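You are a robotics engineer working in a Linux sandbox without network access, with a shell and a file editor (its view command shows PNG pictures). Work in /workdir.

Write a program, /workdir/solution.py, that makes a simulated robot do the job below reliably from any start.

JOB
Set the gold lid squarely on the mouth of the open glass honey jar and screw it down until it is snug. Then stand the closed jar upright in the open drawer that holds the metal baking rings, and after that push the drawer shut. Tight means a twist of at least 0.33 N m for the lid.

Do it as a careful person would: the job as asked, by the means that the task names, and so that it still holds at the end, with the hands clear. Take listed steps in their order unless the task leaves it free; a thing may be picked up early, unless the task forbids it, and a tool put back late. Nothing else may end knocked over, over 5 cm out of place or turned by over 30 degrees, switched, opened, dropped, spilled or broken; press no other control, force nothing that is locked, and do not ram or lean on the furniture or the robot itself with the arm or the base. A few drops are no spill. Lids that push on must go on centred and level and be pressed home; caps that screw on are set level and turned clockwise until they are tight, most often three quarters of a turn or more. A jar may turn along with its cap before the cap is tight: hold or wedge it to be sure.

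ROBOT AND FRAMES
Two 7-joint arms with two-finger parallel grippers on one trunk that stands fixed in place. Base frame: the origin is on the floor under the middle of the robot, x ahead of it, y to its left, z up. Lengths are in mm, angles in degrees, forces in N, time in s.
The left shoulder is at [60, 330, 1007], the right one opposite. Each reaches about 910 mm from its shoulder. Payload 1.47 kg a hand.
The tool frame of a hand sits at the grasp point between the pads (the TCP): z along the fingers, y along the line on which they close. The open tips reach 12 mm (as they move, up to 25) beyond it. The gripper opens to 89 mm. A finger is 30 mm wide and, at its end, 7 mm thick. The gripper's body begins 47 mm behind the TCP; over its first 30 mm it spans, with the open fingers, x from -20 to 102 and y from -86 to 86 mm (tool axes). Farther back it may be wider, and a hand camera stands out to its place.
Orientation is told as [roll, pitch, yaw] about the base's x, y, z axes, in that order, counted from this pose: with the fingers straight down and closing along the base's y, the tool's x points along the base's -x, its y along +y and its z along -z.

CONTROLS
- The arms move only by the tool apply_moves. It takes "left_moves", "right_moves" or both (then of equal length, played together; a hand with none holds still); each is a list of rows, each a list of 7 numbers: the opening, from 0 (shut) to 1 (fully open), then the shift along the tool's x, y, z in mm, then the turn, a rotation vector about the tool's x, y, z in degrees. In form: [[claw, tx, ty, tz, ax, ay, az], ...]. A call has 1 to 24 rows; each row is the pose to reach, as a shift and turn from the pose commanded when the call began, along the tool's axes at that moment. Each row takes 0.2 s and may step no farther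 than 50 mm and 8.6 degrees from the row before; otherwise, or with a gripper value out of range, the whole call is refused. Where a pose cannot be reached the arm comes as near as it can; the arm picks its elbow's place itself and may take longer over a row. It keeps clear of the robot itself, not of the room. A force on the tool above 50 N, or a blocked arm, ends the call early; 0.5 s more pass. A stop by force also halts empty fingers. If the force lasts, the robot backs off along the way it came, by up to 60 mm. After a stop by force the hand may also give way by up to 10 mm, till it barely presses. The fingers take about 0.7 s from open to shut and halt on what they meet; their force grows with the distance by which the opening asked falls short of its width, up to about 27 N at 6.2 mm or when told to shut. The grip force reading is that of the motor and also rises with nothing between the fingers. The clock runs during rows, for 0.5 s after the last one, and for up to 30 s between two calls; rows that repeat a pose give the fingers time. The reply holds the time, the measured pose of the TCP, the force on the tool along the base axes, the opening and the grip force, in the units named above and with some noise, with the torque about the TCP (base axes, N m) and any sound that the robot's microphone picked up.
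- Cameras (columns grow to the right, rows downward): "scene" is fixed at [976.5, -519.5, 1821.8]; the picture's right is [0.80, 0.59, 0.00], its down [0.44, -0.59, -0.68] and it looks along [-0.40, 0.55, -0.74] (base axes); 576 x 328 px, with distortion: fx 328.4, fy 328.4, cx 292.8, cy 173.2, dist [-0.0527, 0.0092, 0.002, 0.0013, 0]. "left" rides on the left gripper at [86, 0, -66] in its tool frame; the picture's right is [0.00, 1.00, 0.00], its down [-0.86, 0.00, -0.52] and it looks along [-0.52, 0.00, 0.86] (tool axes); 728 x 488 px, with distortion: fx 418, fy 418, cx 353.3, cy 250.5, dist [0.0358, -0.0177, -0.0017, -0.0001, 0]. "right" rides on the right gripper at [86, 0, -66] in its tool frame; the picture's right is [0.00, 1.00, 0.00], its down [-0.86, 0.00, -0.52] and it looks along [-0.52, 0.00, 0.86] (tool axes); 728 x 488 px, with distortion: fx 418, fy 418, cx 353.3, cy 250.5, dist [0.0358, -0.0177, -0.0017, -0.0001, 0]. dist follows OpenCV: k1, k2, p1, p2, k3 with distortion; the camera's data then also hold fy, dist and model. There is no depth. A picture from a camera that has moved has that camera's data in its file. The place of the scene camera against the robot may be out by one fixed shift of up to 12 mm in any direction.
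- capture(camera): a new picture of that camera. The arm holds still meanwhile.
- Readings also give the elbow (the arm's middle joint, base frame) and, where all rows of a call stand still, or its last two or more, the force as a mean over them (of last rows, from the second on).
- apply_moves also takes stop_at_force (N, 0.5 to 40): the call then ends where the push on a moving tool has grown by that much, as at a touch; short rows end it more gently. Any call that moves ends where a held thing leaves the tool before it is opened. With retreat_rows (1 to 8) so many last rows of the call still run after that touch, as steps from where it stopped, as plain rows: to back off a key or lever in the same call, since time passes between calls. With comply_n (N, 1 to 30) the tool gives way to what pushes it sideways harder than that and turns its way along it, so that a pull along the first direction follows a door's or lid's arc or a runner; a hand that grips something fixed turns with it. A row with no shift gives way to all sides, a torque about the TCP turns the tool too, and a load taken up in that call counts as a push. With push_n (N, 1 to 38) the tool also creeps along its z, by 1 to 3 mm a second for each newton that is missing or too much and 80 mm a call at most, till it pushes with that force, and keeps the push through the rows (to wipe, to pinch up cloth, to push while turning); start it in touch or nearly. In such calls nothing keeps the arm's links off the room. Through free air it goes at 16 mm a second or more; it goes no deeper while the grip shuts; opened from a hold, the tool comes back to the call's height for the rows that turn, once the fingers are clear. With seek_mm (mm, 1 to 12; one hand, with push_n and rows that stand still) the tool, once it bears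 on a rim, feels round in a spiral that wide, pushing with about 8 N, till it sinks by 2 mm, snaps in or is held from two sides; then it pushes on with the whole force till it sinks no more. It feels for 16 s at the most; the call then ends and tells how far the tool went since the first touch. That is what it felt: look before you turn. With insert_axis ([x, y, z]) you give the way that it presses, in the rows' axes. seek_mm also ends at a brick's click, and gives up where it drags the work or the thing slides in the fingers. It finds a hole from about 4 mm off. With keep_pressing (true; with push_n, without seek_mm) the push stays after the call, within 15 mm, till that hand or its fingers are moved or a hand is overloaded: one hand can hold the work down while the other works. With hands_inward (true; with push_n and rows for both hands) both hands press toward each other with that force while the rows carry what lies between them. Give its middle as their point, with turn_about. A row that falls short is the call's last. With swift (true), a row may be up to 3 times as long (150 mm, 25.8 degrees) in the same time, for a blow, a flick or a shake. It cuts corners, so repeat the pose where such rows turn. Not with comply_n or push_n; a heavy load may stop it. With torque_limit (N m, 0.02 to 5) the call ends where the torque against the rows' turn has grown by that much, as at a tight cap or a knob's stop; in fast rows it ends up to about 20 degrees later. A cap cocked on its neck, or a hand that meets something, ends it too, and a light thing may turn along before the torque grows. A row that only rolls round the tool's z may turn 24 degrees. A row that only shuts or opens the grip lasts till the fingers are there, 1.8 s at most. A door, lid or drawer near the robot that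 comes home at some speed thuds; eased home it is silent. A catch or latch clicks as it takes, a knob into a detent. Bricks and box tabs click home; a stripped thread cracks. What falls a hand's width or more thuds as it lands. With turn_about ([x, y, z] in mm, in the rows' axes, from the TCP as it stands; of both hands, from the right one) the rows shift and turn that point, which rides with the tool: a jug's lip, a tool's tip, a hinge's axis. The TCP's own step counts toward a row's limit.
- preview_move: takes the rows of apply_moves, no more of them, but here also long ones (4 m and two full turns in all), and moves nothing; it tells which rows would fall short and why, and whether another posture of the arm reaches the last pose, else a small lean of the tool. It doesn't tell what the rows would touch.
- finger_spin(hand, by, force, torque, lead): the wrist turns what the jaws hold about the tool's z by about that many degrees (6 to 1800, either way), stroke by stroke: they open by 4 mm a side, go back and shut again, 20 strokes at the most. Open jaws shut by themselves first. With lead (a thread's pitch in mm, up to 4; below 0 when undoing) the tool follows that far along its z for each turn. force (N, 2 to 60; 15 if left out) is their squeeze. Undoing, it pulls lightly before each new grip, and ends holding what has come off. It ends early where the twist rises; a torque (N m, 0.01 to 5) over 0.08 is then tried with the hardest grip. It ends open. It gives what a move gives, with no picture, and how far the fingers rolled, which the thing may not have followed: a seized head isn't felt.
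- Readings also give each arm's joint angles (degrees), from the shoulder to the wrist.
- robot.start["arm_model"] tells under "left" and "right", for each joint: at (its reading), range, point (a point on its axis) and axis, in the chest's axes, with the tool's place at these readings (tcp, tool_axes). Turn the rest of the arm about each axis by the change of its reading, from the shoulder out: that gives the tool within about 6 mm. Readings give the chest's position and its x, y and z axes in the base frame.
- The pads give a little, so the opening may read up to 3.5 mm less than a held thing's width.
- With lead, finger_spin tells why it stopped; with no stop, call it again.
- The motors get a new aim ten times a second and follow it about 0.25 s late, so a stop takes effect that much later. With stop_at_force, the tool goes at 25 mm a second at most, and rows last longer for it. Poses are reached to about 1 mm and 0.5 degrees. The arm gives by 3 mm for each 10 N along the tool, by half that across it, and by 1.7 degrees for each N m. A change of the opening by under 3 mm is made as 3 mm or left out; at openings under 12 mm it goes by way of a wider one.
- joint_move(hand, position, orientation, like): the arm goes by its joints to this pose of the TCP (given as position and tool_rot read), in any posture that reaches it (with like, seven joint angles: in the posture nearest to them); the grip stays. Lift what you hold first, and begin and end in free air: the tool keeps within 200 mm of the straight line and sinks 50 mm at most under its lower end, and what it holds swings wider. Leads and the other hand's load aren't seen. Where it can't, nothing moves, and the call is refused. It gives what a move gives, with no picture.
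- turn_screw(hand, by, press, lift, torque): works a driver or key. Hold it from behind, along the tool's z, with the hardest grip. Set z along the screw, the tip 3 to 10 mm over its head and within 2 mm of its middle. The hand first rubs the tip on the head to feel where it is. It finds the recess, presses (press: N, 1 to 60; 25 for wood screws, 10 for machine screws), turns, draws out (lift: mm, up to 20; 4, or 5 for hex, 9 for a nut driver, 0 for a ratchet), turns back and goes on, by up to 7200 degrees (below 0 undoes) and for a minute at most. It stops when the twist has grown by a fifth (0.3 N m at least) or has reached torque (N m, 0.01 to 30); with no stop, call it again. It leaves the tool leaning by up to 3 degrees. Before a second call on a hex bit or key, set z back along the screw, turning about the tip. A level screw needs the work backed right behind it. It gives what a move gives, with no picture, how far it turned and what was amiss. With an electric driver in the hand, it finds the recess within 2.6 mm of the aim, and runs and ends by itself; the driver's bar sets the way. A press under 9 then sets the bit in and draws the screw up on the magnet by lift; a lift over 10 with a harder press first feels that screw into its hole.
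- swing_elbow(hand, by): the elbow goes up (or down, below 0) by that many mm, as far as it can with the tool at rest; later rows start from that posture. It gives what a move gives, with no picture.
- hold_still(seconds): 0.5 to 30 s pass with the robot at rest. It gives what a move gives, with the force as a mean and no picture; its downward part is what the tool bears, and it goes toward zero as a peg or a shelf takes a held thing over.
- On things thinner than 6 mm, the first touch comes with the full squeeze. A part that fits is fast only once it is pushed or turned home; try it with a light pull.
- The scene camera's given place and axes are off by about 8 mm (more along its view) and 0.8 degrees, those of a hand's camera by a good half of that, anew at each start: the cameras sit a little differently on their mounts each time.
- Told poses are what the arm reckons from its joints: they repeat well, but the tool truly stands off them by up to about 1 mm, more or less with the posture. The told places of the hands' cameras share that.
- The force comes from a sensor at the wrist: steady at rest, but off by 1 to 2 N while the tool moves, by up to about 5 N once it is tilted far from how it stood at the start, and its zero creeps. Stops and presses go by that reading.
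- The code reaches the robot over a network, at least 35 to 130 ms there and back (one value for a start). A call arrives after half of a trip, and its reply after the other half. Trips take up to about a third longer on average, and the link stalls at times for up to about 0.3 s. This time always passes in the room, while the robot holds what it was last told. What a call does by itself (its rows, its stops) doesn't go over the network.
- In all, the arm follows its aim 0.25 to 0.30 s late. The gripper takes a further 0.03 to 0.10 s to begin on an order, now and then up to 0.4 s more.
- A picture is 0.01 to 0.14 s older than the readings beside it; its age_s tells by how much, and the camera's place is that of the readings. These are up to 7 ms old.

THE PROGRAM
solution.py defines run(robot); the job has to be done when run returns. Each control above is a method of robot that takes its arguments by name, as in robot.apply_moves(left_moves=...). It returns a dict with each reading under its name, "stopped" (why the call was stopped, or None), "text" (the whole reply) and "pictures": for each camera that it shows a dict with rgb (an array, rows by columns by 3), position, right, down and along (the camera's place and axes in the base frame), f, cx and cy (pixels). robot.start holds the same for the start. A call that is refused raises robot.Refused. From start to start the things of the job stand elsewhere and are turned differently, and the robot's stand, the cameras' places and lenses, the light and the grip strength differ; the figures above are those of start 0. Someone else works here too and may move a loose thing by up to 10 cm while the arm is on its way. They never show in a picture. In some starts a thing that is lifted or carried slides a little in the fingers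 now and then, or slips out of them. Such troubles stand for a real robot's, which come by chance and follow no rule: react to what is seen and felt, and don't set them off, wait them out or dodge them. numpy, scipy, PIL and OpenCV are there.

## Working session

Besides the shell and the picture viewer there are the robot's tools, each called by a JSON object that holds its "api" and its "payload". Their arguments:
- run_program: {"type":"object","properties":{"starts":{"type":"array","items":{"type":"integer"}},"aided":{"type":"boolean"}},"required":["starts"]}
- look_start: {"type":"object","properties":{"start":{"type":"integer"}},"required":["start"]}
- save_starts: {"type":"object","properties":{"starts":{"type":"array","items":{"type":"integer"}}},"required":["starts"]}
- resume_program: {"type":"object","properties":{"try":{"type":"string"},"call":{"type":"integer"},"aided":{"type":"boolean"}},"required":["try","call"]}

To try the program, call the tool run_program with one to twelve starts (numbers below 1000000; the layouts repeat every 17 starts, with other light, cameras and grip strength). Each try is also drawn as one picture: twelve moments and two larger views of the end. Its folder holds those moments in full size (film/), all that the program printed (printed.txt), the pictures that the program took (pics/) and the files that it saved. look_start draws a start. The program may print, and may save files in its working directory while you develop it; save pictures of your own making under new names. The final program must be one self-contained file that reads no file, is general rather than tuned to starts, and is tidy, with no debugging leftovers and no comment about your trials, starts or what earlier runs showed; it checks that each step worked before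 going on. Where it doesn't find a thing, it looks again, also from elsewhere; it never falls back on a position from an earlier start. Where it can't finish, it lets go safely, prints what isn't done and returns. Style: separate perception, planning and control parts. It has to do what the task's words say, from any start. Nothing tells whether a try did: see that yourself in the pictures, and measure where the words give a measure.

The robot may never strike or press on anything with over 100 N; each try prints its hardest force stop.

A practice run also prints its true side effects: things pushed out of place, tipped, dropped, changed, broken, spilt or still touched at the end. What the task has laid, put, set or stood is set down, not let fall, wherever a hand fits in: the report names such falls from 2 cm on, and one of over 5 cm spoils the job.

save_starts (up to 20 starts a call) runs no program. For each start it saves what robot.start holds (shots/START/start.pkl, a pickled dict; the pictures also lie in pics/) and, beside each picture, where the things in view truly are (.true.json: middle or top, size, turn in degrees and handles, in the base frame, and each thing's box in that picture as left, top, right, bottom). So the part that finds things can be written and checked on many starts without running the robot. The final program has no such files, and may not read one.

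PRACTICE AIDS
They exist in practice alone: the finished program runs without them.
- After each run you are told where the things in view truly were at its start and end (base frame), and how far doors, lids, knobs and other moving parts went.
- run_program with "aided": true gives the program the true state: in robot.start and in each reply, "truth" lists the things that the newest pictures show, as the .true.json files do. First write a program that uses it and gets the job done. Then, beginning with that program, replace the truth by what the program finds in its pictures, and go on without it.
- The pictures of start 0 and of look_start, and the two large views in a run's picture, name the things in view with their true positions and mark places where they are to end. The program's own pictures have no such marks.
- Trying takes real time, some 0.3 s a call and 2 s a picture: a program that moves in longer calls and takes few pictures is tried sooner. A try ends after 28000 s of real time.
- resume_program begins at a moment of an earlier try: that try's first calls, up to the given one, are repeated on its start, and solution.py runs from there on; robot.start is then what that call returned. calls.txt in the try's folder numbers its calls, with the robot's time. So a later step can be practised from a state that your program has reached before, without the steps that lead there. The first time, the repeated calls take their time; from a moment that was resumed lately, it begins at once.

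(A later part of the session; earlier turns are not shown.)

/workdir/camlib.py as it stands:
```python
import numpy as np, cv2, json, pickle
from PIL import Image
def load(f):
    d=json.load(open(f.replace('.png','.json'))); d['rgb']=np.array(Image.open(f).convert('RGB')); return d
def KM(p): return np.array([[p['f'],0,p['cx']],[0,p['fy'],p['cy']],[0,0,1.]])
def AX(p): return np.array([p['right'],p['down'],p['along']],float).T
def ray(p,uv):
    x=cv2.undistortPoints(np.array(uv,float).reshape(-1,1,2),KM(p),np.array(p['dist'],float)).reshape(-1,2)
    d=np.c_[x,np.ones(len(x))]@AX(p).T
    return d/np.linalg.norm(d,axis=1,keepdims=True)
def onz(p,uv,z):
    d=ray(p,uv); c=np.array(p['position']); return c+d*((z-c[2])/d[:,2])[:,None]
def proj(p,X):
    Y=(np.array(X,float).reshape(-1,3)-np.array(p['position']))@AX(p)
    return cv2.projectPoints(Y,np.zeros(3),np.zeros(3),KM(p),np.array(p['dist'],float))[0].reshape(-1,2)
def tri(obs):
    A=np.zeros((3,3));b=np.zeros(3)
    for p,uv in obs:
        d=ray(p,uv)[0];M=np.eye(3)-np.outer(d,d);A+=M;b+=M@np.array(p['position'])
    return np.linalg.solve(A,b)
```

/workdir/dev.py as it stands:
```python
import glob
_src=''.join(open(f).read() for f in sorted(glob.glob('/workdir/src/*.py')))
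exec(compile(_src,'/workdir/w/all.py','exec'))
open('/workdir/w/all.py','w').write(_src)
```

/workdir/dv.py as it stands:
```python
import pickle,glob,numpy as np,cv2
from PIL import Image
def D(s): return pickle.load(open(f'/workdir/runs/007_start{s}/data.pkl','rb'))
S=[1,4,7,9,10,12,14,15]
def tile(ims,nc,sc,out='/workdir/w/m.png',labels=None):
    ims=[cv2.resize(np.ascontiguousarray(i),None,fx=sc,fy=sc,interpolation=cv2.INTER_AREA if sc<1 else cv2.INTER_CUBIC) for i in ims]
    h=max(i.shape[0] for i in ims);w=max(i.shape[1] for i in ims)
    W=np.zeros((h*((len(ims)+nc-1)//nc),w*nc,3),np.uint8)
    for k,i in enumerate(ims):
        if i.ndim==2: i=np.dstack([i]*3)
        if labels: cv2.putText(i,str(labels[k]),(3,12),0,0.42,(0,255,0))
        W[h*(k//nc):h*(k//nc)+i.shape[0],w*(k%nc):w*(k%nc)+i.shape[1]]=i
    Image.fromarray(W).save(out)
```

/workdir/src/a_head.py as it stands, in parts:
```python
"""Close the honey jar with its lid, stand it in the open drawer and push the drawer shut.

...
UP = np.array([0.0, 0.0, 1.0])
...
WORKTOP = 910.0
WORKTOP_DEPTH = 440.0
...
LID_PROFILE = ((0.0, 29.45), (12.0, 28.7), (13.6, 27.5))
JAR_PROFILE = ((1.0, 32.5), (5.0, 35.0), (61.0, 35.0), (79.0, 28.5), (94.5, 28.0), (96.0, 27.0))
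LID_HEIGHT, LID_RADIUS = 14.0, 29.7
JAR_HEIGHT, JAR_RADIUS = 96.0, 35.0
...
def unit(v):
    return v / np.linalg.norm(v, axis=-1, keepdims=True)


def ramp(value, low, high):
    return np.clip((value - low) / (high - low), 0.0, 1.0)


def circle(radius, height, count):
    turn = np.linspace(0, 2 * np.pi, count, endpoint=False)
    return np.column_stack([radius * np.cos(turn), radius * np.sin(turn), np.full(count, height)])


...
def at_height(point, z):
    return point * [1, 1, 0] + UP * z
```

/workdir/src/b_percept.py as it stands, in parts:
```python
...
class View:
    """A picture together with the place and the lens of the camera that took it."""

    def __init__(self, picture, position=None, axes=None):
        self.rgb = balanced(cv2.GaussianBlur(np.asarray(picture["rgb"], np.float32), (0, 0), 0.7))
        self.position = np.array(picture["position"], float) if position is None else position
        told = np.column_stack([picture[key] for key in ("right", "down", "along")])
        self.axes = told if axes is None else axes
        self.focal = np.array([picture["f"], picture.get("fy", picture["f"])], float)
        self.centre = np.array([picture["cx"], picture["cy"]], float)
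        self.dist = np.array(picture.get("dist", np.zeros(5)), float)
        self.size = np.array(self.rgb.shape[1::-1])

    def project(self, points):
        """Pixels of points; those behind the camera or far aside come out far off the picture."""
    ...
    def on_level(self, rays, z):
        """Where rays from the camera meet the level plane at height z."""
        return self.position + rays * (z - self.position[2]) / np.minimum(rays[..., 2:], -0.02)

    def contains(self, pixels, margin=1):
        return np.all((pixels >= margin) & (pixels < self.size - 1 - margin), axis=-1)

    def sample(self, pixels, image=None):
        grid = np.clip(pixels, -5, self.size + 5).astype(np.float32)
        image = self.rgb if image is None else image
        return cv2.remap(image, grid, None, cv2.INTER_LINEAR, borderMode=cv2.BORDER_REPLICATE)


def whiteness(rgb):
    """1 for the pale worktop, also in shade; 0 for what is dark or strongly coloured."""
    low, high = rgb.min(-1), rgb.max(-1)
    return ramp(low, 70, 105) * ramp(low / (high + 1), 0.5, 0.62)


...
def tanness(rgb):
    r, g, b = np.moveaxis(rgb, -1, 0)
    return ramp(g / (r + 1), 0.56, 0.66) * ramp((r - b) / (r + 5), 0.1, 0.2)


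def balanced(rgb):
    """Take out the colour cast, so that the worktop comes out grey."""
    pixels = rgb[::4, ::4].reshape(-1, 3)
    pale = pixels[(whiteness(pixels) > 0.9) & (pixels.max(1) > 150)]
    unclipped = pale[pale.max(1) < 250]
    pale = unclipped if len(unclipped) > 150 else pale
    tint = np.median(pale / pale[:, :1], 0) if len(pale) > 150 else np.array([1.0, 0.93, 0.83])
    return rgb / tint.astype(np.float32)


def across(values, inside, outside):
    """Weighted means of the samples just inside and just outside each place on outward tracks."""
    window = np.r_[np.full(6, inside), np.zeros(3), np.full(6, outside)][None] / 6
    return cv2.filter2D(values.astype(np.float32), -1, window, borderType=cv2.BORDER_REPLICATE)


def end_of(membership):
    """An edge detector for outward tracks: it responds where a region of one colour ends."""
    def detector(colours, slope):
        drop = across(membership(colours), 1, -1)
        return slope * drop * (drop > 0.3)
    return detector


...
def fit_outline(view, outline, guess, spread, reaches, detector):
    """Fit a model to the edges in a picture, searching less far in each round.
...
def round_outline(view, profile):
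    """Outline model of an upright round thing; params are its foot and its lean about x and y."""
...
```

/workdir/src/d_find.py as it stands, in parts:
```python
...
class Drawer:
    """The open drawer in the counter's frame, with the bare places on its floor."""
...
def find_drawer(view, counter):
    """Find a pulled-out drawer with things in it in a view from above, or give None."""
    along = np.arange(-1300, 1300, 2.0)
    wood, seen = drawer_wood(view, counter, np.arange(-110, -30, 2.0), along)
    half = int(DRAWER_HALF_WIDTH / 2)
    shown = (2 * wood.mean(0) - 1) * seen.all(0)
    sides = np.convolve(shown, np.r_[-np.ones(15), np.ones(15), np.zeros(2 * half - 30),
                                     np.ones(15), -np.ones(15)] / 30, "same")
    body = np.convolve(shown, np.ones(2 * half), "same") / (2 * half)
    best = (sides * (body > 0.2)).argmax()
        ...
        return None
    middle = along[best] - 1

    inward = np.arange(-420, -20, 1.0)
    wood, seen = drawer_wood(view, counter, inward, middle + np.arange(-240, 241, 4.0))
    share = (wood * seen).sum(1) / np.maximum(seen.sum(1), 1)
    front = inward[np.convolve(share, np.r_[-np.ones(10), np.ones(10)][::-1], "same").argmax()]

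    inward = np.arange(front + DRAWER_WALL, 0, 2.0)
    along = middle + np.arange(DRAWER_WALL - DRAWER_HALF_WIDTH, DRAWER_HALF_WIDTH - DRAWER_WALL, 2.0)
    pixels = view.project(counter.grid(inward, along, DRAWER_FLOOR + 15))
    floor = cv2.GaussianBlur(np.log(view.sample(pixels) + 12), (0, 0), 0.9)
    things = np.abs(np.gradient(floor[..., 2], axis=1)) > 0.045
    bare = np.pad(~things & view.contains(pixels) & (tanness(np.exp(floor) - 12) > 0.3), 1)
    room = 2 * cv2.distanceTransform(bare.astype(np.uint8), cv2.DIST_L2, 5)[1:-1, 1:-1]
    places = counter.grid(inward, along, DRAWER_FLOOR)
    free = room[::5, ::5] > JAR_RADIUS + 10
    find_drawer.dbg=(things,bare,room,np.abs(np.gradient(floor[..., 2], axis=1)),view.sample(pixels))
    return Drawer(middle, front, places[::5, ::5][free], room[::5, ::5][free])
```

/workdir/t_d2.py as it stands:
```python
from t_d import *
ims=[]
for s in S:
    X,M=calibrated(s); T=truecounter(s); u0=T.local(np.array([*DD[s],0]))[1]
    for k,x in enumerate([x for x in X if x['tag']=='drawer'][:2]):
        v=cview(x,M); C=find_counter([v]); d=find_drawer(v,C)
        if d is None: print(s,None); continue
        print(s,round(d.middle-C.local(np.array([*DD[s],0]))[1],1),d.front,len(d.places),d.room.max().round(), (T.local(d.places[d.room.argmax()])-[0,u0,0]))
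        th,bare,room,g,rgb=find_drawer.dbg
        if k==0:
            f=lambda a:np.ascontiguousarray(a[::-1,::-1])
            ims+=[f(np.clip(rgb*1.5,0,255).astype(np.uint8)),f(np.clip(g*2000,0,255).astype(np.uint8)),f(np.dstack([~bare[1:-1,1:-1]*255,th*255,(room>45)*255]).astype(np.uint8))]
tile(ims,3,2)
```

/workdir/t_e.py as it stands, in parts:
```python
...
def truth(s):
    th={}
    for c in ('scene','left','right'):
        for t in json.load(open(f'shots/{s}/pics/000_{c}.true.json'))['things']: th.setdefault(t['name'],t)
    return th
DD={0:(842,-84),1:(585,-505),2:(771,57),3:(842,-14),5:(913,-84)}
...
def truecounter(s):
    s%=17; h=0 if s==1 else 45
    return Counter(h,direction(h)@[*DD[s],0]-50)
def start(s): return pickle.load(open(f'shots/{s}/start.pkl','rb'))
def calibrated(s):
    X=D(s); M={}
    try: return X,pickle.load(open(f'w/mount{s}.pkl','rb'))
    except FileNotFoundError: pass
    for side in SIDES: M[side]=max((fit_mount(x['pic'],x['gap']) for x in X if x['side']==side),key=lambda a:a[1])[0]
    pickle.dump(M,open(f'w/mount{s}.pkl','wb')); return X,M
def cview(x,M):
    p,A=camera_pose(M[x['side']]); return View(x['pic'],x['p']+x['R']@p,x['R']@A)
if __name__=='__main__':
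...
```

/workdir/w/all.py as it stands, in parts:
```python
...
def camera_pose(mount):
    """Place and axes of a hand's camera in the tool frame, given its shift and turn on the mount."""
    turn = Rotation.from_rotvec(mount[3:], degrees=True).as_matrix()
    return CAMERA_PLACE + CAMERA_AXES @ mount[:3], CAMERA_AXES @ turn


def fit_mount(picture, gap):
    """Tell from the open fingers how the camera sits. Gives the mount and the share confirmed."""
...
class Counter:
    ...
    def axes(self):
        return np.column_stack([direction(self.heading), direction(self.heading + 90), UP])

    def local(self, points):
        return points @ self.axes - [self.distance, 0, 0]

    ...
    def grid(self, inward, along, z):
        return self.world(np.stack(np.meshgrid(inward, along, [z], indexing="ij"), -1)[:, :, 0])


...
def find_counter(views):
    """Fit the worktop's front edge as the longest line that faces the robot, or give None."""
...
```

View /workdir/w/m.png

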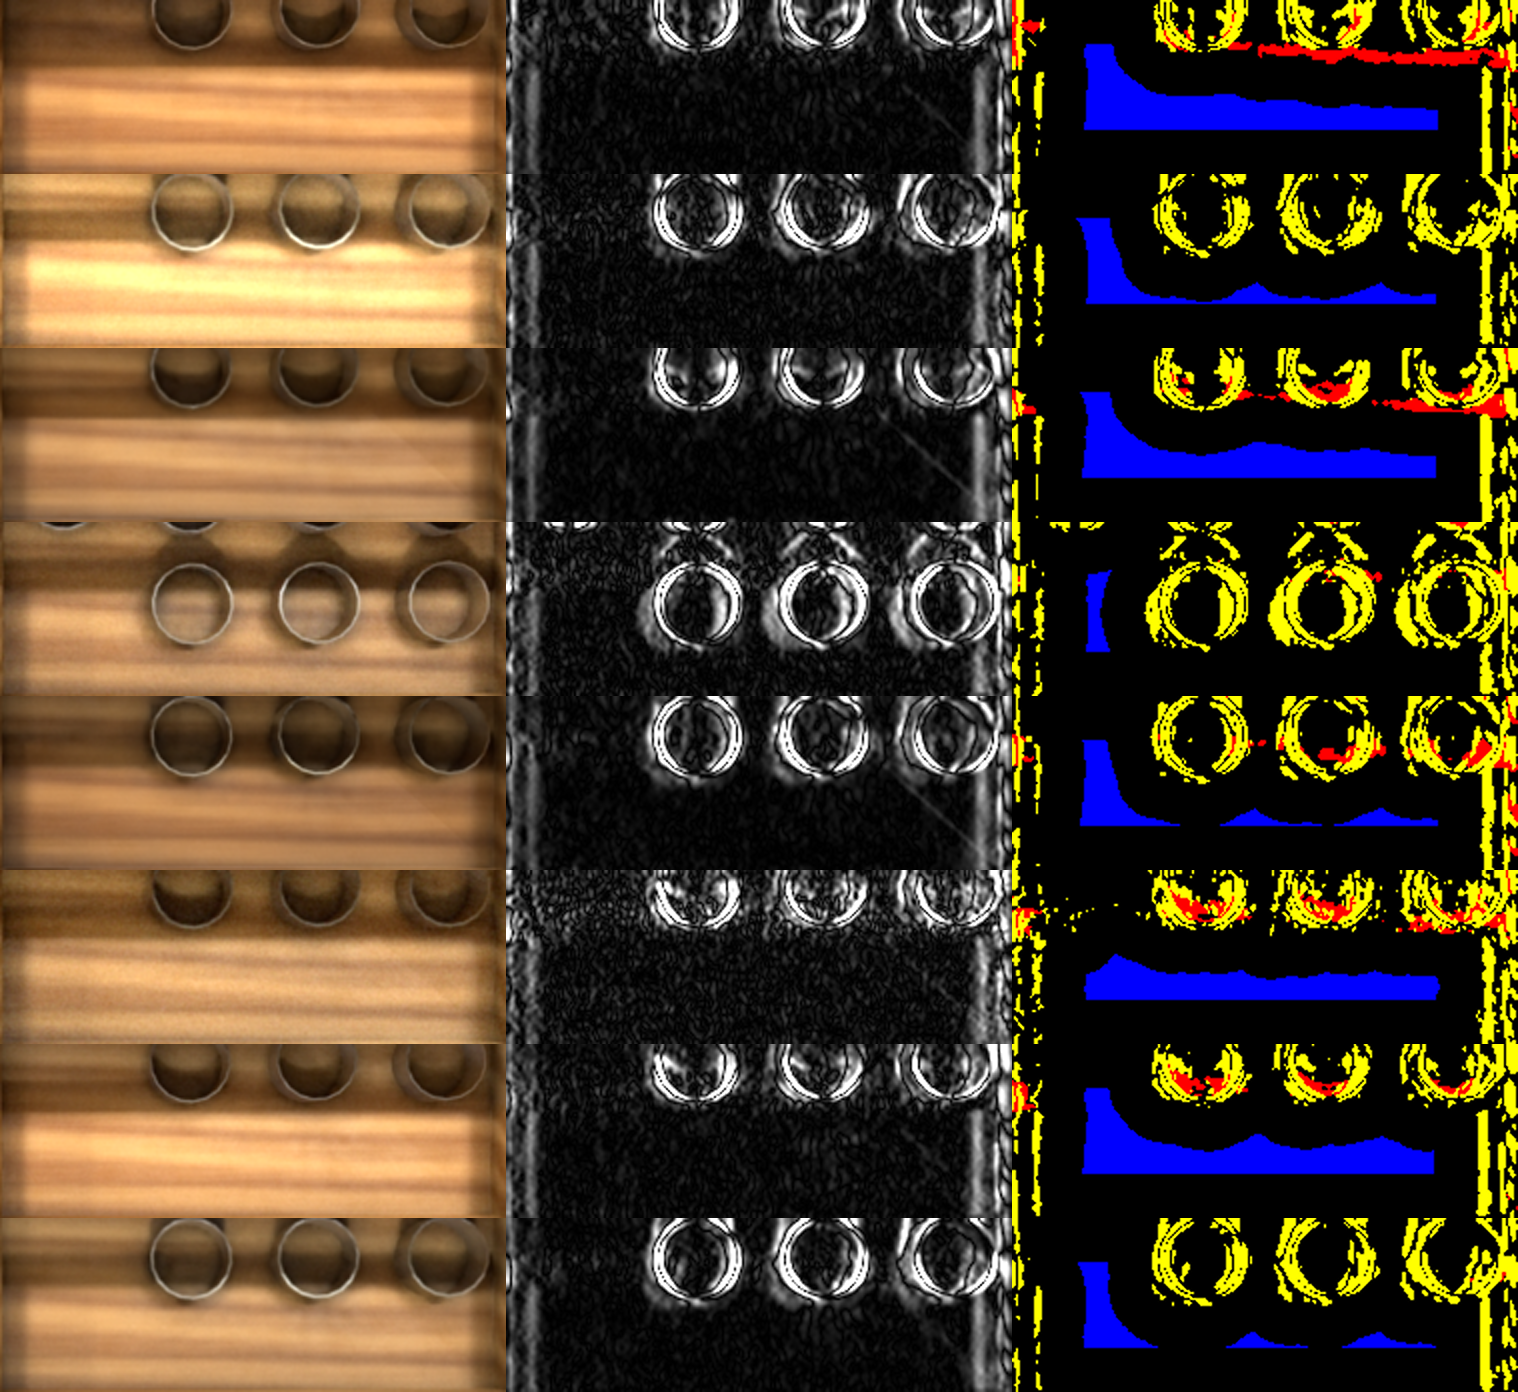

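```bash
cd /workdir && cat > t_d3.py <<'E'
from t_d import *
for s in S:
    X,M=calibrated(s); T=truecounter(s); u0=T.local(np.array([*DD[s],0]))[1]
    for k,x in enumerate([x for x in X if x['tag']=='drawer'][:2]):
        v=cview(x,M); out=[]
        for n,u in(((-160,-90),(130,220)),((-70,-30),(130,220)),((-130,-70),(300,400)),((-212,-200),(100,250))):
            c=v.sample(v.project(T.grid(np.arange(*n),u0+np.arange(*u),815))).reshape(-1,3)
            out.append(f"{np.percentile(c[:,1]/(c[:,0]+1),[5,50,95])}")
        raw=x['pic']['rgb'].astype(float); 
        print(s,*out,(raw.mean((0,1))/v.rgb.mean((0,1))))
E
python3 t_d3.py
```

```text
1 [0.64 0.69 0.72] [0.6  0.63 0.64] [0.27 0.31 0.35] [0.34 0.43 0.51] [1.   0.98 0.9 ]
1 [0.7  0.74 0.78] [0.66 0.68 0.7 ] [0.31 0.35 0.39] [0.38 0.48 0.56] [1.   0.9  0.78]
4 [0.71 0.75 0.78] [0.66 0.69 0.72] [0.33 0.36 0.4 ] [0.41 0.49 0.57] [1.   0.94 0.89]
4 [0.66 0.7  0.73] [0.61 0.65 0.69] [0.31 0.35 0.38] [0.39 0.46 0.54] [1. 1. 1.]
7 [0.69 0.72 0.74] [0.61 0.64 0.67] [0.26 0.29 0.34] [0.37 0.47 0.55] [1.   0.97 0.87]
7 [0.65 0.69 0.72] [0.6  0.62 0.67] [0.28 0.31 0.35] [0.37 0.46 0.53] [1.   1.02 0.97]
9 [0.69 0.74 0.76] [0.63 0.66 0.7 ] [0.28 0.32 0.37] [0.37 0.47 0.55] [1.   0.93 0.81]
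9 [0.7  0.74 0.78] [0.64 0.68 0.73] [0.31 0.35 0.39] [0.39 0.49 0.56] [1.   0.92 0.8 ]
10 [0.66 0.7  0.72] [0.62 0.66 0.68] [0.23 0.27 0.32] [0.37 0.47 0.55] [1.   0.97 0.92]
10 [0.64 0.68 0.7 ] [0.61 0.65 0.68] [0.24 0.29 0.33] [0.36 0.46 0.54] [1.   0.98 0.94]
12 [0.7  0.74 0.77] [0.6  0.64 0.68] [0.22 0.28 0.33] [0.39 0.48 0.57] [1.   0.84 0.71]
12 [0.59 0.62 0.65] [0.51 0.55 0.59] [0.21 0.26 0.3 ] [0.32 0.41 0.48] [1.   0.99 0.88]
14 [0.67 0.71 0.75] [0.61 0.64 0.68] [0.29 0.33 0.38] [0.36 0.45 0.54] [1.   0.86 0.7 ]
14 [0.7  0.74 0.78] [0.64 0.68 0.75] [0.33 0.37 0.41] [0.38 0.48 0.56] [1.   0.83 0.68]
15 [0.7  0.74 0.76] [0.66 0.69 0.72] [0.29 0.33 0.38] [0.38 0.48 0.56] [1.   0.96 0.87]
15 [0.68 0.72 0.75] [0.65 0.68 0.73] [0.3  0.34 0.38] [0.38 0.48 0.55] [1.   0.97 0.89]
```

```bash
cd /workdir && python3 - <<'E'
s=open('/workdir/src/b_percept.py').read()
a=s.index('def balanced'); b=s.index('def across')
s=s[:a]+'''def worktop_tint(picture):
    """The colour cast of a camera, told from the worktop where it is not overexposed."""
    pixels = np.asarray(picture["rgb"], np.float32)[::4, ::4].reshape(-1, 3)
    pale = pixels[(whiteness(pixels) > 0.9) & (pixels.max(1) > 150) & (pixels.max(1) < 248)]
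    return np.median(pale / pale[:, :1], 0) if len(pale) > 300 else np.array([1.0, 0.92, 0.82])


'''+s[b:]
s=s.replace('''    def __init__(self, picture, position=None, axes=None):
        self.rgb = balanced(cv2.GaussianBlur(np.asarray(picture["rgb"], np.float32), (0, 0), 0.7))
''','''    def __init__(self, picture, position=None, axes=None, tint=None):
        tint = worktop_tint(picture) if tint is None else tint
        self.rgb = cv2.GaussianBlur((picture["rgb"] / tint).astype(np.float32), (0, 0), 0.7)
''')
s=s.replace('ramp(g / (r + 1), 0.56, 0.66) * ramp((r - b) / (r + 5), 0.1, 0.2)','ramp(g / (r + 1), 0.48, 0.64) * ramp((r - b) / (r + 5), 0.1, 0.2)')
open('/workdir/src/b_percept.py','w').write(s)
s=open('/workdir/src/d_find.py').read()
a=s.index('    inward = np.arange(front + DRAWER_WALL, 0, 2.0)')
s=s[:a]+'''    inward = np.arange(front + DRAWER_WALL, 0, 2.0)
    along = np.arange(DRAWER_WALL - DRAWER_HALF_WIDTH, DRAWER_HALF_WIDTH - DRAWER_WALL, 2.0)
    pixels = view.project(counter.grid(inward, middle + along, DRAWER_FLOOR + 15))
    floor = cv2.GaussianBlur(np.log(view.sample(pixels)[..., 1:].mean(-1) + 15), (0, 0), 1.0)
    across_grain = (np.abs(np.gradient(floor, axis=1)) > 0.035) & (np.abs(along) < along[-1] - 40)
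    _, labels, stats, _ = cv2.connectedComponentsWithStats(across_grain.astype(np.uint8))
    rings = across_grain & (stats[labels, cv2.CC_STAT_AREA] > 12)
    if rings.sum() < 100:
        return None
    bare = np.pad(~rings & view.contains(pixels), 1).astype(np.uint8)
    room = 2 * cv2.distanceTransform(bare, cv2.DIST_L2, 5)[1:-1:5, 1:-1:5]
    places = counter.grid(inward[::5], middle + along[::5], DRAWER_FLOOR)
    free = room > JAR_RADIUS + 10
    find_drawer.dbg=(rings,bare,room,np.abs(np.gradient(floor, axis=1)),view.sample(pixels))
    return Drawer(middle, front, places[free], room[free])
'''
s=s.replace('Find a pulled-out drawer with things in it in','Find the pulled-out drawer with the rings in')
open('/workdir/src/d_find.py','w').write(s)
s=open('/workdir/t_e.py').read()
s=s.replace('''    for side in SIDES: M[side]=max((fit_mount(x['pic'],x['gap']) for x in X if x['side']==side),key=lambda a:a[1])[0]
''','''    for side in SIDES:
        (m,sup),x=max(((fit_mount(x['pic'],x['gap']),x) for x in X if x['side']==side),key=lambda a:a[0][1]); M[side]=(m,worktop_tint(x['pic'])); print(s,side,sup,M[side][1])
''').replace("p,A=camera_pose(M[x['side']]); return View(x['pic'],x['p']+x['R']@p,x['R']@A)","p,A=camera_pose(M[x['side']][0]); return View(x['pic'],x['p']+x['R']@p,x['R']@A,M[x['side']][1])")
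open('/workdir/t_e.py','w').write(s)
s=open('/workdir/t_d2.py').read()
s=s.replace("(room>45)*255]","np.kron(room>45,np.ones((5,5)))[:th.shape[0],:th.shape[1]]*255]")
open('/workdir/t_d2.py','w').write(s)
E
rm w/mount*.pkl; python3 t_d2.py; python3 t_d3.py
```

```text
1 left 0.875 [1.   0.91 0.77]
1 right 0.859375 [1.   0.91 0.8 ]
1 1.8 -192.0 213 82.0 [-97.39 168.86 739.  ]
1 1.9 -190.0 171 82.0 [-95.82 168.92 739.  ]
4 left 0.90625 [1.   0.9  0.77]
4 right 0.8125 [1.   0.92 0.82]
4 2.9 -191.0 99 76.0 [-97.83 180.14 739.  ]
4 2.9 -190.0 81 76.0 [-97.41 180.13 739.  ]
7 left 0.875 [1.   0.89 0.74]
7 right 0.75 [1.   0.95 0.84]
7 1.6 -188.0 163 76.0 [-94.38 178.75 739.  ]
7 1.7 -188.0 138 77.0 [-94.6  168.79 739.  ]
9 left 0.96875 [1.  0.9 0.8]
9 right 0.875 [1.   0.95 0.85]
9 2.2 -189.0 42 66.0 [-105.2   189.67  739.  ]
9 1.9 -188.0 41 66.0 [-104.95  189.45  739.  ]
10 left 0.890625 [1.  0.9 0.8]
10 right 0.875 [1.   0.95 0.9 ]
10 2.1 -188.0 74 74.0 [-92.68 179.08 739.  ]
10 2.0 -189.0 70 72.0 [-103.89  178.99  739.  ]
12 left 0.875 [1.   0.91 0.8 ]
12 right 0.859375 [1.   0.83 0.69]
12 2.7 -188.0 166 77.0 [-92.83 169.54 739.  ]
12 3.5 -189.0 146 78.0 [-93.99 170.64 739.  ]
14 left 0.84375 [1.   0.8  0.64]
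14 right 0.90625 [1.   0.85 0.69]
14 3.9 -190.0 178 79.0 [-95.69 171.49 739.  ]
14 3.5 -188.0 150 79.0 [-94.26 171.2  739.  ]
15 left 0.859375 [1.   0.92 0.82]
15 right 0.875 [1.   0.95 0.85]
15 3.5 -190.0 70 72.0 [-96.41 180.6  739.  ]
15 3.4 -190.0 68 72.0 [-106.69  180.51  739.  ]
1 [0.69 0.73 0.77] [0.64 0.67 0.69] [0.29 0.33 0.37] [0.37 0.46 0.55] [1.   0.91 0.8 ]
1 [0.69 0.73 0.77] [0.65 0.68 0.7 ] [0.3  0.35 0.38] [0.37 0.47 0.55] [1.   0.91 0.8 ]
4 [0.72 0.77 0.8 ] [0.68 0.71 0.74] [0.34 0.37 0.41] [0.42 0.51 0.58] [1.   0.92 0.82]
4 [0.72 0.76 0.8 ] [0.67 0.7  0.75] [0.34 0.38 0.42] [0.42 0.5  0.58] [1.   0.92 0.82]
7 [0.7  0.74 0.76] [0.63 0.65 0.68] [0.26 0.3  0.35] [0.38 0.48 0.56] [1.   0.95 0.84]
7 [0.7  0.74 0.77] [0.64 0.67 0.71] [0.3  0.34 0.38] [0.4  0.5  0.57] [1.   0.95 0.84]
9 [0.68 0.72 0.75] [0.61 0.65 0.68] [0.28 0.32 0.36] [0.36 0.46 0.54] [1.   0.95 0.85]
9 [0.68 0.72 0.75] [0.62 0.65 0.71] [0.3  0.34 0.38] [0.37 0.47 0.54] [1.   0.95 0.85]
10 [0.67 0.71 0.73] [0.63 0.67 0.69] [0.23 0.28 0.33] [0.37 0.47 0.56] [1.   0.95 0.9 ]
10 [0.66 0.7  0.72] [0.63 0.67 0.7 ] [0.24 0.29 0.34] [0.37 0.47 0.56] [1.   0.95 0.9 ]
12 [0.7  0.74 0.77] [0.6  0.65 0.68] [0.22 0.28 0.33] [0.39 0.48 0.57] [1.   0.83 0.69]
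12 [0.7  0.74 0.77] [0.61 0.66 0.7 ] [0.25 0.31 0.36] [0.38 0.49 0.58] [1.   0.83 0.69]
14 [0.68 0.72 0.75] [0.62 0.65 0.69] [0.29 0.33 0.38] [0.36 0.45 0.54] [1.   0.85 0.69]
14 [0.68 0.72 0.76] [0.63 0.66 0.73] [0.32 0.36 0.4 ] [0.37 0.46 0.55] [1.   0.85 0.69]
15 [0.71 0.74 0.77] [0.67 0.7  0.73] [0.29 0.33 0.38] [0.39 0.48 0.57] [1.   0.95 0.85]
15 [0.7  0.74 0.77] [0.67 0.7  0.75] [0.31 0.35 0.39] [0.39 0.49 0.57] [1.   0.95 0.85]
```

View /workdir/w/m.png

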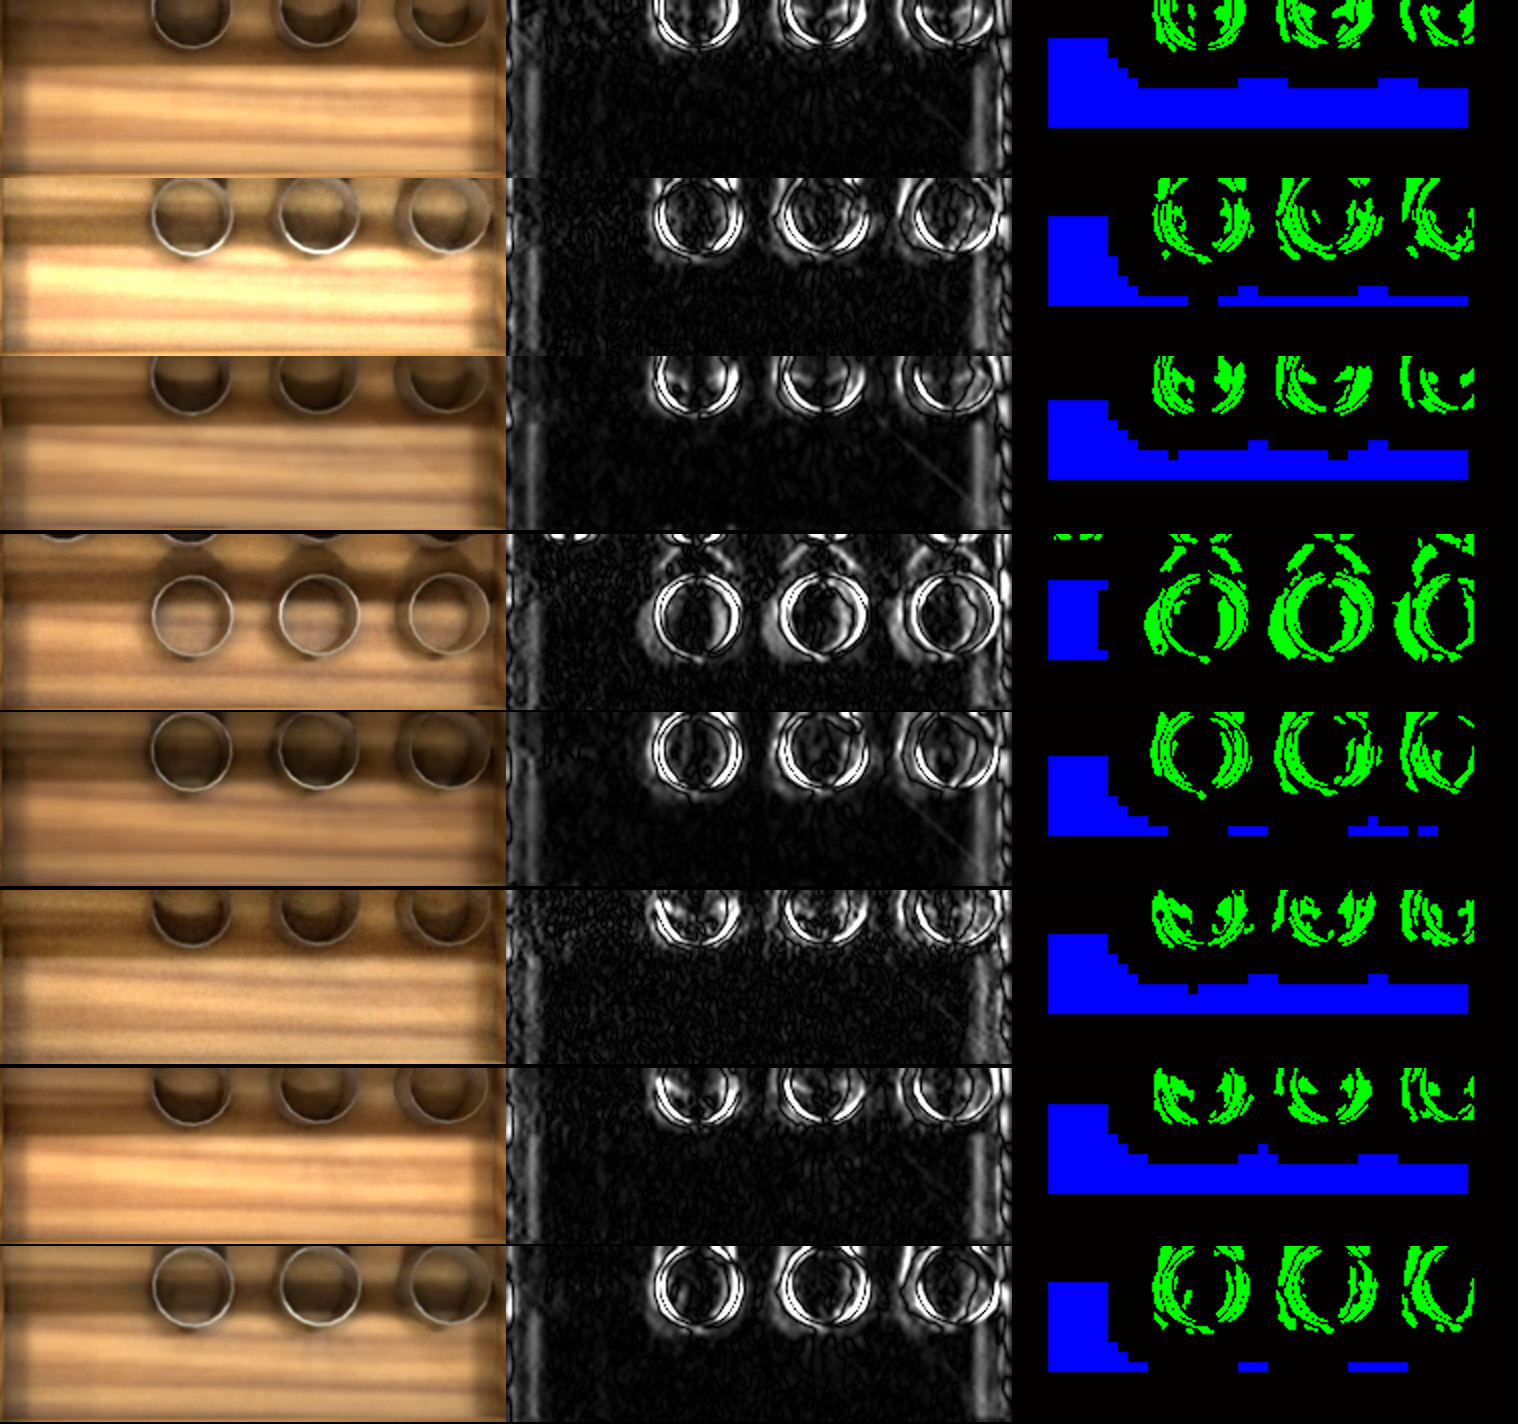

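```bash
cd /workdir && sed -i 's/ramp(g \/ (r + 1), 0.48, 0.64)/ramp(g \/ (r + 1), 0.52, 0.65)/' src/b_percept.py && cat > t_j.py <<'E'
from t_e import *
from camlib import load
ims=[]
for run,cal,f,jar in (('005_start13','011_right','011_right',13),('003_start8','028_right','025_right',8),('003_start8','028_right','028_right',8)):
    p=load(f'runs/{run}/pics/{cal}.png'); m,sup=fit_mount(p,88.9); print(m,sup)
    p=load(f'runs/{run}/pics/{f}.png'); v=View(p); v.position=v.position+v.axes@m[:3]; v.axes=v.axes@Rotation.from_rotvec(m[3:],degrees=True).as_matrix()
    J=np.array([*truth(jar)['honey jar']['centre'][:2],910.]); print(J,v.position)
    d=unit((J-v.position)*[1,1,0]); r=np.cross(d,UP); sc=7
    a,b=np.meshgrid(np.arange(-45,45,1/sc),np.arange(110,-15,-1/sc))
    im=np.clip(v.sample(v.project(J+a[...,None]*r+b[...,None]*UP)),0,255).astype(np.uint8)
    for g in range(-40,41,5): im[::6,int((g+45)*sc)]=(0,255,0); cv2.putText(im,str(g),(int((g+45)*sc),10),0,.35,(0,0,255))
    for g in range(-10,110,10): im[int((110-g)*sc),::6]=(0,255,0); cv2.putText(im,str(g),(0,int((110-g)*sc)),0,.35,(0,0,255))
    ims.append(im)
tile(ims,3,1)
E
python3 t_j.py
```

```text
[ 2.14  2.   -0.18  0.23 -0.07 -0.29] 0.734375
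[600. 172. 910.] [ 506.65   82.1  1050.79]
[-3.23  4.18 -3.71 -0.02 -0.    0.05] 0.390625
[655. 200. 910.] [ 510.05   19.33 1167.56]
[-3.23  4.18 -3.71 -0.02 -0.    0.05] 0.390625
[655. 200. 910.] [ 509.95   19.13 1167.66]
```

View /workdir/w/m.png

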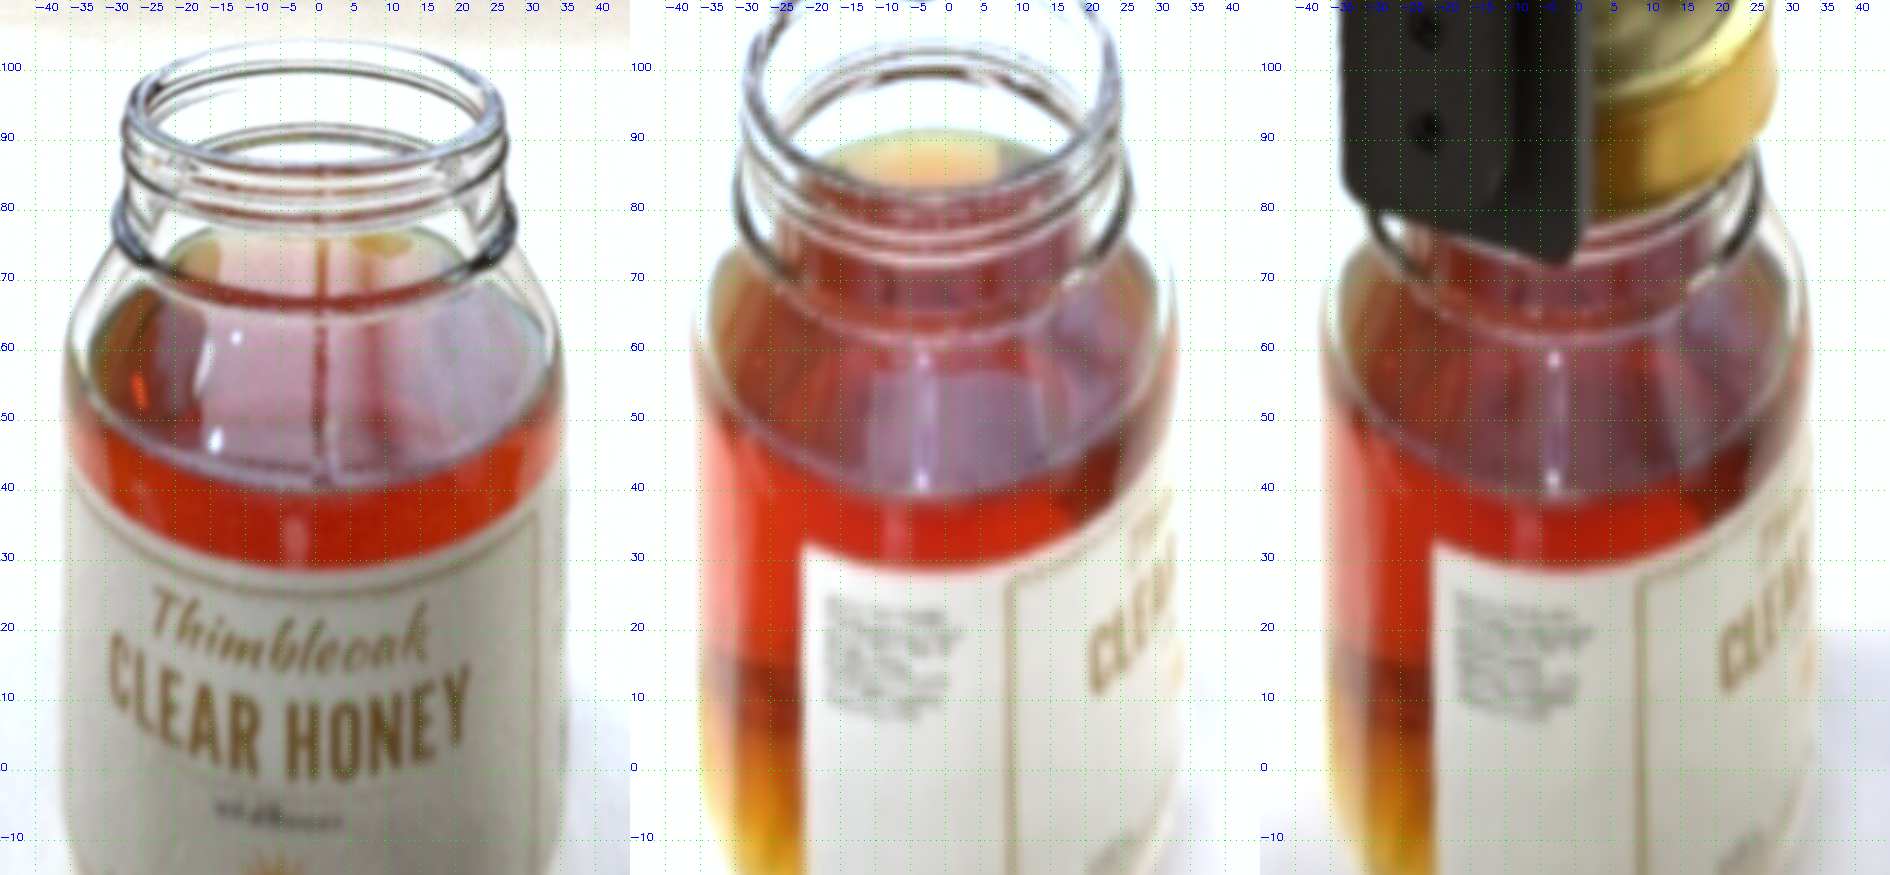

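```bash
cd /workdir && python3 - <<'E'
s=open('/workdir/src/a_head.py').read()
a=s.index('JAR_PROFILE'); b=s.index('LID_HEIGHT')
s=s[:a]+'''JAR_PROFILE = ((1.0, 31.0), (5.0, 34.7), (30.0, 34.9), (57.0, 34.7), (65.0, 32.8), (78.0, 28.3),
               (92.5, 26.8), (94.7, 26.3), (96.0, 25.2))
'''+s[b:]
open('/workdir/src/a_head.py','w').write(s)
E
cat > src/e_things.py <<'E'


@dataclass(frozen=True)
class Kind:
    """How a thing looks and where it is pinched; heights count from its foot."""
    name: str
    height: float
    radius: float
    colour: object
    colour_heights: tuple
    profile: tuple
    detector: object
    pinch_height: float
    pinch_width: float


LID = Kind("lid", 14, 29.7, goldness, (8, 13), LID_PROFILE, end_of(goldness), 3, 59)
OPEN_JAR = Kind("jar", 96, 35, redness, (20, 40, 58), JAR_PROFILE, end_of_glass, 76, 55)
CLOSED_JAR = Kind("closed jar", 100, 35, goldness, (94, 99),
                  tuple((h + 86, r) for h, r in LID_PROFILE), end_of(goldness), 78, 59)


def search(view, counter, kind):
    """The place on the worktop that shows the thing's colour with bare worktop round it, or None."""
    places = counter.grid(np.arange(12, WORKTOP_DEPTH, 7), np.arange(-1100, 1100, 7), WORKTOP)
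    places = places[view.contains(view.project(places + UP * kind.colour_heights[-1]), 8)]
    if len(places) == 0:
        return None

    def shares(points, image):
        pixels = view.project(points)
        inward = counter.local(view.on_level(unit(points - view.position), WORKTOP))[..., 0]
        valid = view.contains(pixels) & (inward > 12) & (inward < WORKTOP_DEPTH)
        return (view.sample(pixels, image) * valid).mean(1), valid.mean(1)

    core = np.concatenate([circle(r, h, 8) for h in kind.colour_heights for r in (10, 22)])
    middles = places + UP * kind.height / 2
    sight = unit(middles - view.position)
    aside = unit(np.cross(sight, view.axes[:, 1]))
    halo = circle(kind.radius + 0.3 * kind.height + 12, 0, 20)
    halo = halo[:, :1] * aside[:, None] + halo[:, 1:2] * np.cross(sight, aside)[:, None]
    coloured, _ = shares(places[:, None] + core, kind.colour(view.rgb))
    pale, valid = shares(middles[:, None] + halo, whiteness(view.rgb))
    score = coloured * pale / np.maximum(valid, 0.5)
    search.dbg=score.max()
    best = score.argmax()
    near = (np.linalg.norm(places - places[best], axis=1) < 40) & (score > 0.8 * score[best])
    return places[near].mean(0) if score[best] > 0.15 else None


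def fit_thing(view, kind, foot, doubt, rise=0.01, lean=0.01):
    """Fit a thing's outline near a foot known to within doubt.

    Its height and lean may differ by about rise and lean. Gives foot, lean and confirmed share.
    """
    scale = view.focal[0] / np.linalg.norm(foot + UP * kind.profile[-1][0] - view.position)
    reaches = np.geomspace(np.clip(doubt * scale, 5, 50), 2.5, 5).round()
    params, share = fit_outline(view, round_outline(view, kind.profile), np.r_[foot, 0, 0],
                                np.array([doubt, doubt, rise, lean, lean]), reaches, kind.detector)
    return params[:3], params[3:], share
E
cat > t_s.py <<'E'
from t_e import *
def lidpos(s):
    T=truecounter(s); return at_height(np.array([*DD[s%17],0])+T.axes@[94,425,0],910)
for s in range(17):
    st=start(s); V=[View(st['pictures'][c]) for c in('scene','left','right')]; C=find_counter(V); out=[]
    for kind,tr in((LID,lidpos(s)),(OPEN_JAR,np.array([*truth(s)['honey jar']['centre'][:2],910]))):
        for v in V:
            search.dbg=0;t=time.time(); p=search(v,C,kind); out.append(f"{'--' if p is None else round(np.linalg.norm(p-tr))}({search.dbg:.2f})")
        out.append('|')
    print(s,*out,round(time.time()-t,2))
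for s in S:
    X,M=calibrated(s); C=truecounter(s)
    for kind,tr in((LID,lidpos(s)),(OPEN_JAR,np.array([*truth(s)['honey jar']['centre'][:2],910]))):
        out=[]
        for x in X:
            v=cview(x,M); search.dbg=0; p=search(v,C,kind)
            if p is None: 
                if v.contains(v.project(tr+UP*kind.height/2),20): out.append(f"{x['tag']}:MISS({search.dbg:.2f})")
                continue
            f,_,sh=fit_thing(v,kind,p,15)
            out.append(f"{x['tag']}:({search.dbg:.2f}){np.linalg.norm(p-tr):.0f}>{np.linalg.norm(f-tr):.1f}/{sh:.2f}")
        print(s,kind.name,*out)
E
python3 t_s.py
```

```text
0 15(0.80) 14(0.95) 11(0.65) | 24(0.89) --(0.00) 72(0.40) | 0.05
1 9(0.67) 6(0.86) 7(0.71) | 1187(0.76) 10(0.46) 17(0.31) | 0.08
2 32(0.28) 9(0.88) --(0.07) | 1267(0.70) 8(0.93) --(0.14) | 0.04
3 17(0.51) 17(0.98) 15(0.76) | 13(0.83) 13(0.82) 25(0.45) | 0.05
4 15(0.97) 7(1.00) 18(1.00) | 32(0.75) 20(0.86) --(0.03) | 0.05
5 26(0.77) 18(0.57) 35(0.44) | 13(0.77) --(0.00) 80(0.19) | 0.04
6 11(0.18) 6(1.00) 24(0.80) | 13(0.71) 14(0.70) 16(0.64) | 0.05
7 21(1.00) 10(0.89) --(0.10) | 1348(0.77) 44(0.35) 20(0.30) | 0.05
8 32(0.94) 8(0.85) --(0.07) | 46(0.78) 12(0.67) 44(0.20) | 0.04
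9 16(0.96) 13(0.99) 25(0.83) | 10(0.77) 5(0.52) 33(0.19) | 0.05
10 6(0.88) 26(0.41) 28(0.44) | 21(0.79) --(0.11) 21(0.19) | 0.05
11 55(0.96) 4(0.93) 168(0.22) | 1393(0.67) 23(0.40) 24(0.53) | 0.04
12 5(0.97) 10(0.41) 20(0.40) | 1454(0.57) 13(0.85) --(0.01) | 0.05
13 34(0.94) 20(0.80) --(0.04) | 25(0.70) 10(0.77) 7(0.29) | 0.05
14 16(0.90) 9(1.00) 26(1.00) | 21(0.79) 15(0.97) 45(0.43) | 0.05
15 11(0.84) 6(0.90) 10(0.82) | 18(0.76) 10(0.38) 29(0.42) | 0.05
16 3(0.82) --(0.00) 4(0.97) | 14(0.78) --(0.00) --(0.00) | 0.05
1 lid lidfar:(0.88)9>2.8/0.64 jar:(0.53)8>1.1/0.99 jar:(0.96)2>1.1/0.90 jar:(1.00)4>0.9/0.76 white:(0.92)2>1.7/0.80
1 jar lidfar:(0.45)8>2.2/0.75 jar:(0.77)3>0.5/0.51 jar:(0.64)6>0.7/0.42 jar:(0.56)9>0.5/0.40 drawer:(0.33)10>0.9/0.42 white:(0.17)9>3.5/0.07
4 lid lidfar:(1.00)1>0.7/0.68 jar:(0.31)30>43.5/0.00 white:(0.69)4>0.9/0.73
4 jar jar:(1.00)3>1.0/0.60 jar:(0.81)6>0.5/0.55 jar:(0.76)7>0.8/0.34 white:(0.89)6>0.7/0.82
7 lid lidfar:(0.94)3>0.8/0.67 lid:(1.00)1>0.9/0.69 lid:(1.00)3>0.8/0.62 lid:(0.90)5>0.4/0.75 lid:(0.52)10>0.3/0.56 lid:(0.99)2>0.7/0.90 lid:(0.99)1>0.6/0.64 lid:(0.95)0>0.6/0.86 lid:(0.99)1>0.9/0.70 lid:(0.93)1>1.1/0.67 white:(0.86)4>0.7/0.77
7 jar lid:(0.22)77>77.2/0.00 lid:(0.24)47>46.5/0.00 jar:(1.00)6>0.3/0.64 jar:(0.81)5>0.3/0.65 jar:(0.81)7>0.5/0.34 white:(0.80)11>0.3/0.55
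9 lid lidfar:(0.99)2>0.5/0.72 lid:(1.00)1>0.4/0.61 lid:(0.98)1>0.4/0.68 lid:(0.91)2>0.6/0.89 lid:(1.00)5>0.6/0.79 lid:(0.95)4>0.4/0.75 lid:(1.00)1>0.4/0.70 lid:(0.97)3>0.5/0.75 lid:(0.94)3>0.3/0.58 lid:(0.99)1>0.2/0.68 white:(0.88)1>1.1/0.75
9 jar jar:(1.00)3>0.8/0.63 jar:(0.94)5>0.1/0.73 jar:(0.71)3>0.2/0.60 drawer:(0.81)10>1.0/0.38 white:(0.77)1>0.5/0.73
10 lid lidfar:(1.00)1>0.9/0.76 lid:(1.00)1>0.7/0.73 lid:(1.00)3>0.9/0.67 lid:(0.99)1>0.4/0.85 lid:(0.58)13>0.4/0.55 lid:(1.00)1>0.6/0.85 lid:(1.00)5>0.8/0.67 lid:(0.98)2>0.8/0.85 lid:(1.00)3>0.8/0.65 lid:(0.98)2>1.1/0.75 white:(0.95)0>2.7/0.73
10 jar jar:(1.00)3>0.6/0.59 jar:(0.80)4>0.2/0.58 jar:(0.73)8>0.5/0.43 white:(0.77)12>1.7/0.57
12 lid lidfar:(0.94)2>0.6/0.70 lid:(1.00)2>0.8/0.72 lid:(0.98)3>1.1/0.65 lid:(0.87)5>0.8/0.59 lid:(0.47)16>1.0/0.40 lid:(0.99)3>0.6/0.69 lid:(0.99)1>0.6/0.60 lid:(0.94)2>1.3/0.55 lid:(0.99)1>0.3/0.43 lid:(0.93)1>1.3/0.67 white:(0.93)1>2.6/0.69
12 jar lid:(0.22)88>87.6/0.00 jar:(1.00)3>1.6/0.56 jar:(0.84)6>0.6/0.39 jar:(0.80)8>1.2/0.29 white:(0.79)8>3.1/0.57
14 lid lidfar:(0.95)3>1.3/0.72 lid:(1.00)3>1.2/0.55 lid:(0.99)2>0.8/0.65 lid:(0.98)2>0.5/0.84 lid:(1.00)3>0.6/0.90 lid:(0.95)2>0.7/0.85 lid:(0.99)2>0.8/0.68 lid:(0.97)2>0.8/0.84 lid:(0.97)1>1.2/0.70 lid:(0.96)1>1.5/0.66 white:(0.83)2>2.3/0.75
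14 jar jar:(1.00)3>1.3/0.63 jar:(0.86)4>0.6/0.46 jar:(0.75)5>1.3/0.37 drawer:(0.72)7>0.9/0.42 white:(0.97)2>0.7/0.46
15 lid lidfar:(0.95)2>2.1/0.74 lid:(1.00)1>1.3/0.66 lid:(0.98)3>1.0/0.70 lid:(0.87)5>0.5/0.88 lid:(0.89)5>0.2/0.64 lid:(0.89)6>0.5/0.78 lid:(1.00)2>0.3/0.54 lid:(0.95)3>0.1/0.68 lid:(0.97)2>0.8/0.67 lid:(0.97)2>1.8/0.63 drawer:(0.20)219>214.1/0.24 white:(0.93)1>0.7/0.77
15 jar jar:(0.99)3>1.4/0.72 jar:(0.91)9>0.4/0.62 jar:(0.79)8>0.1/0.36 drawer:(0.66)19>2.1/0.29 white:(0.97)3>0.9/0.66
```

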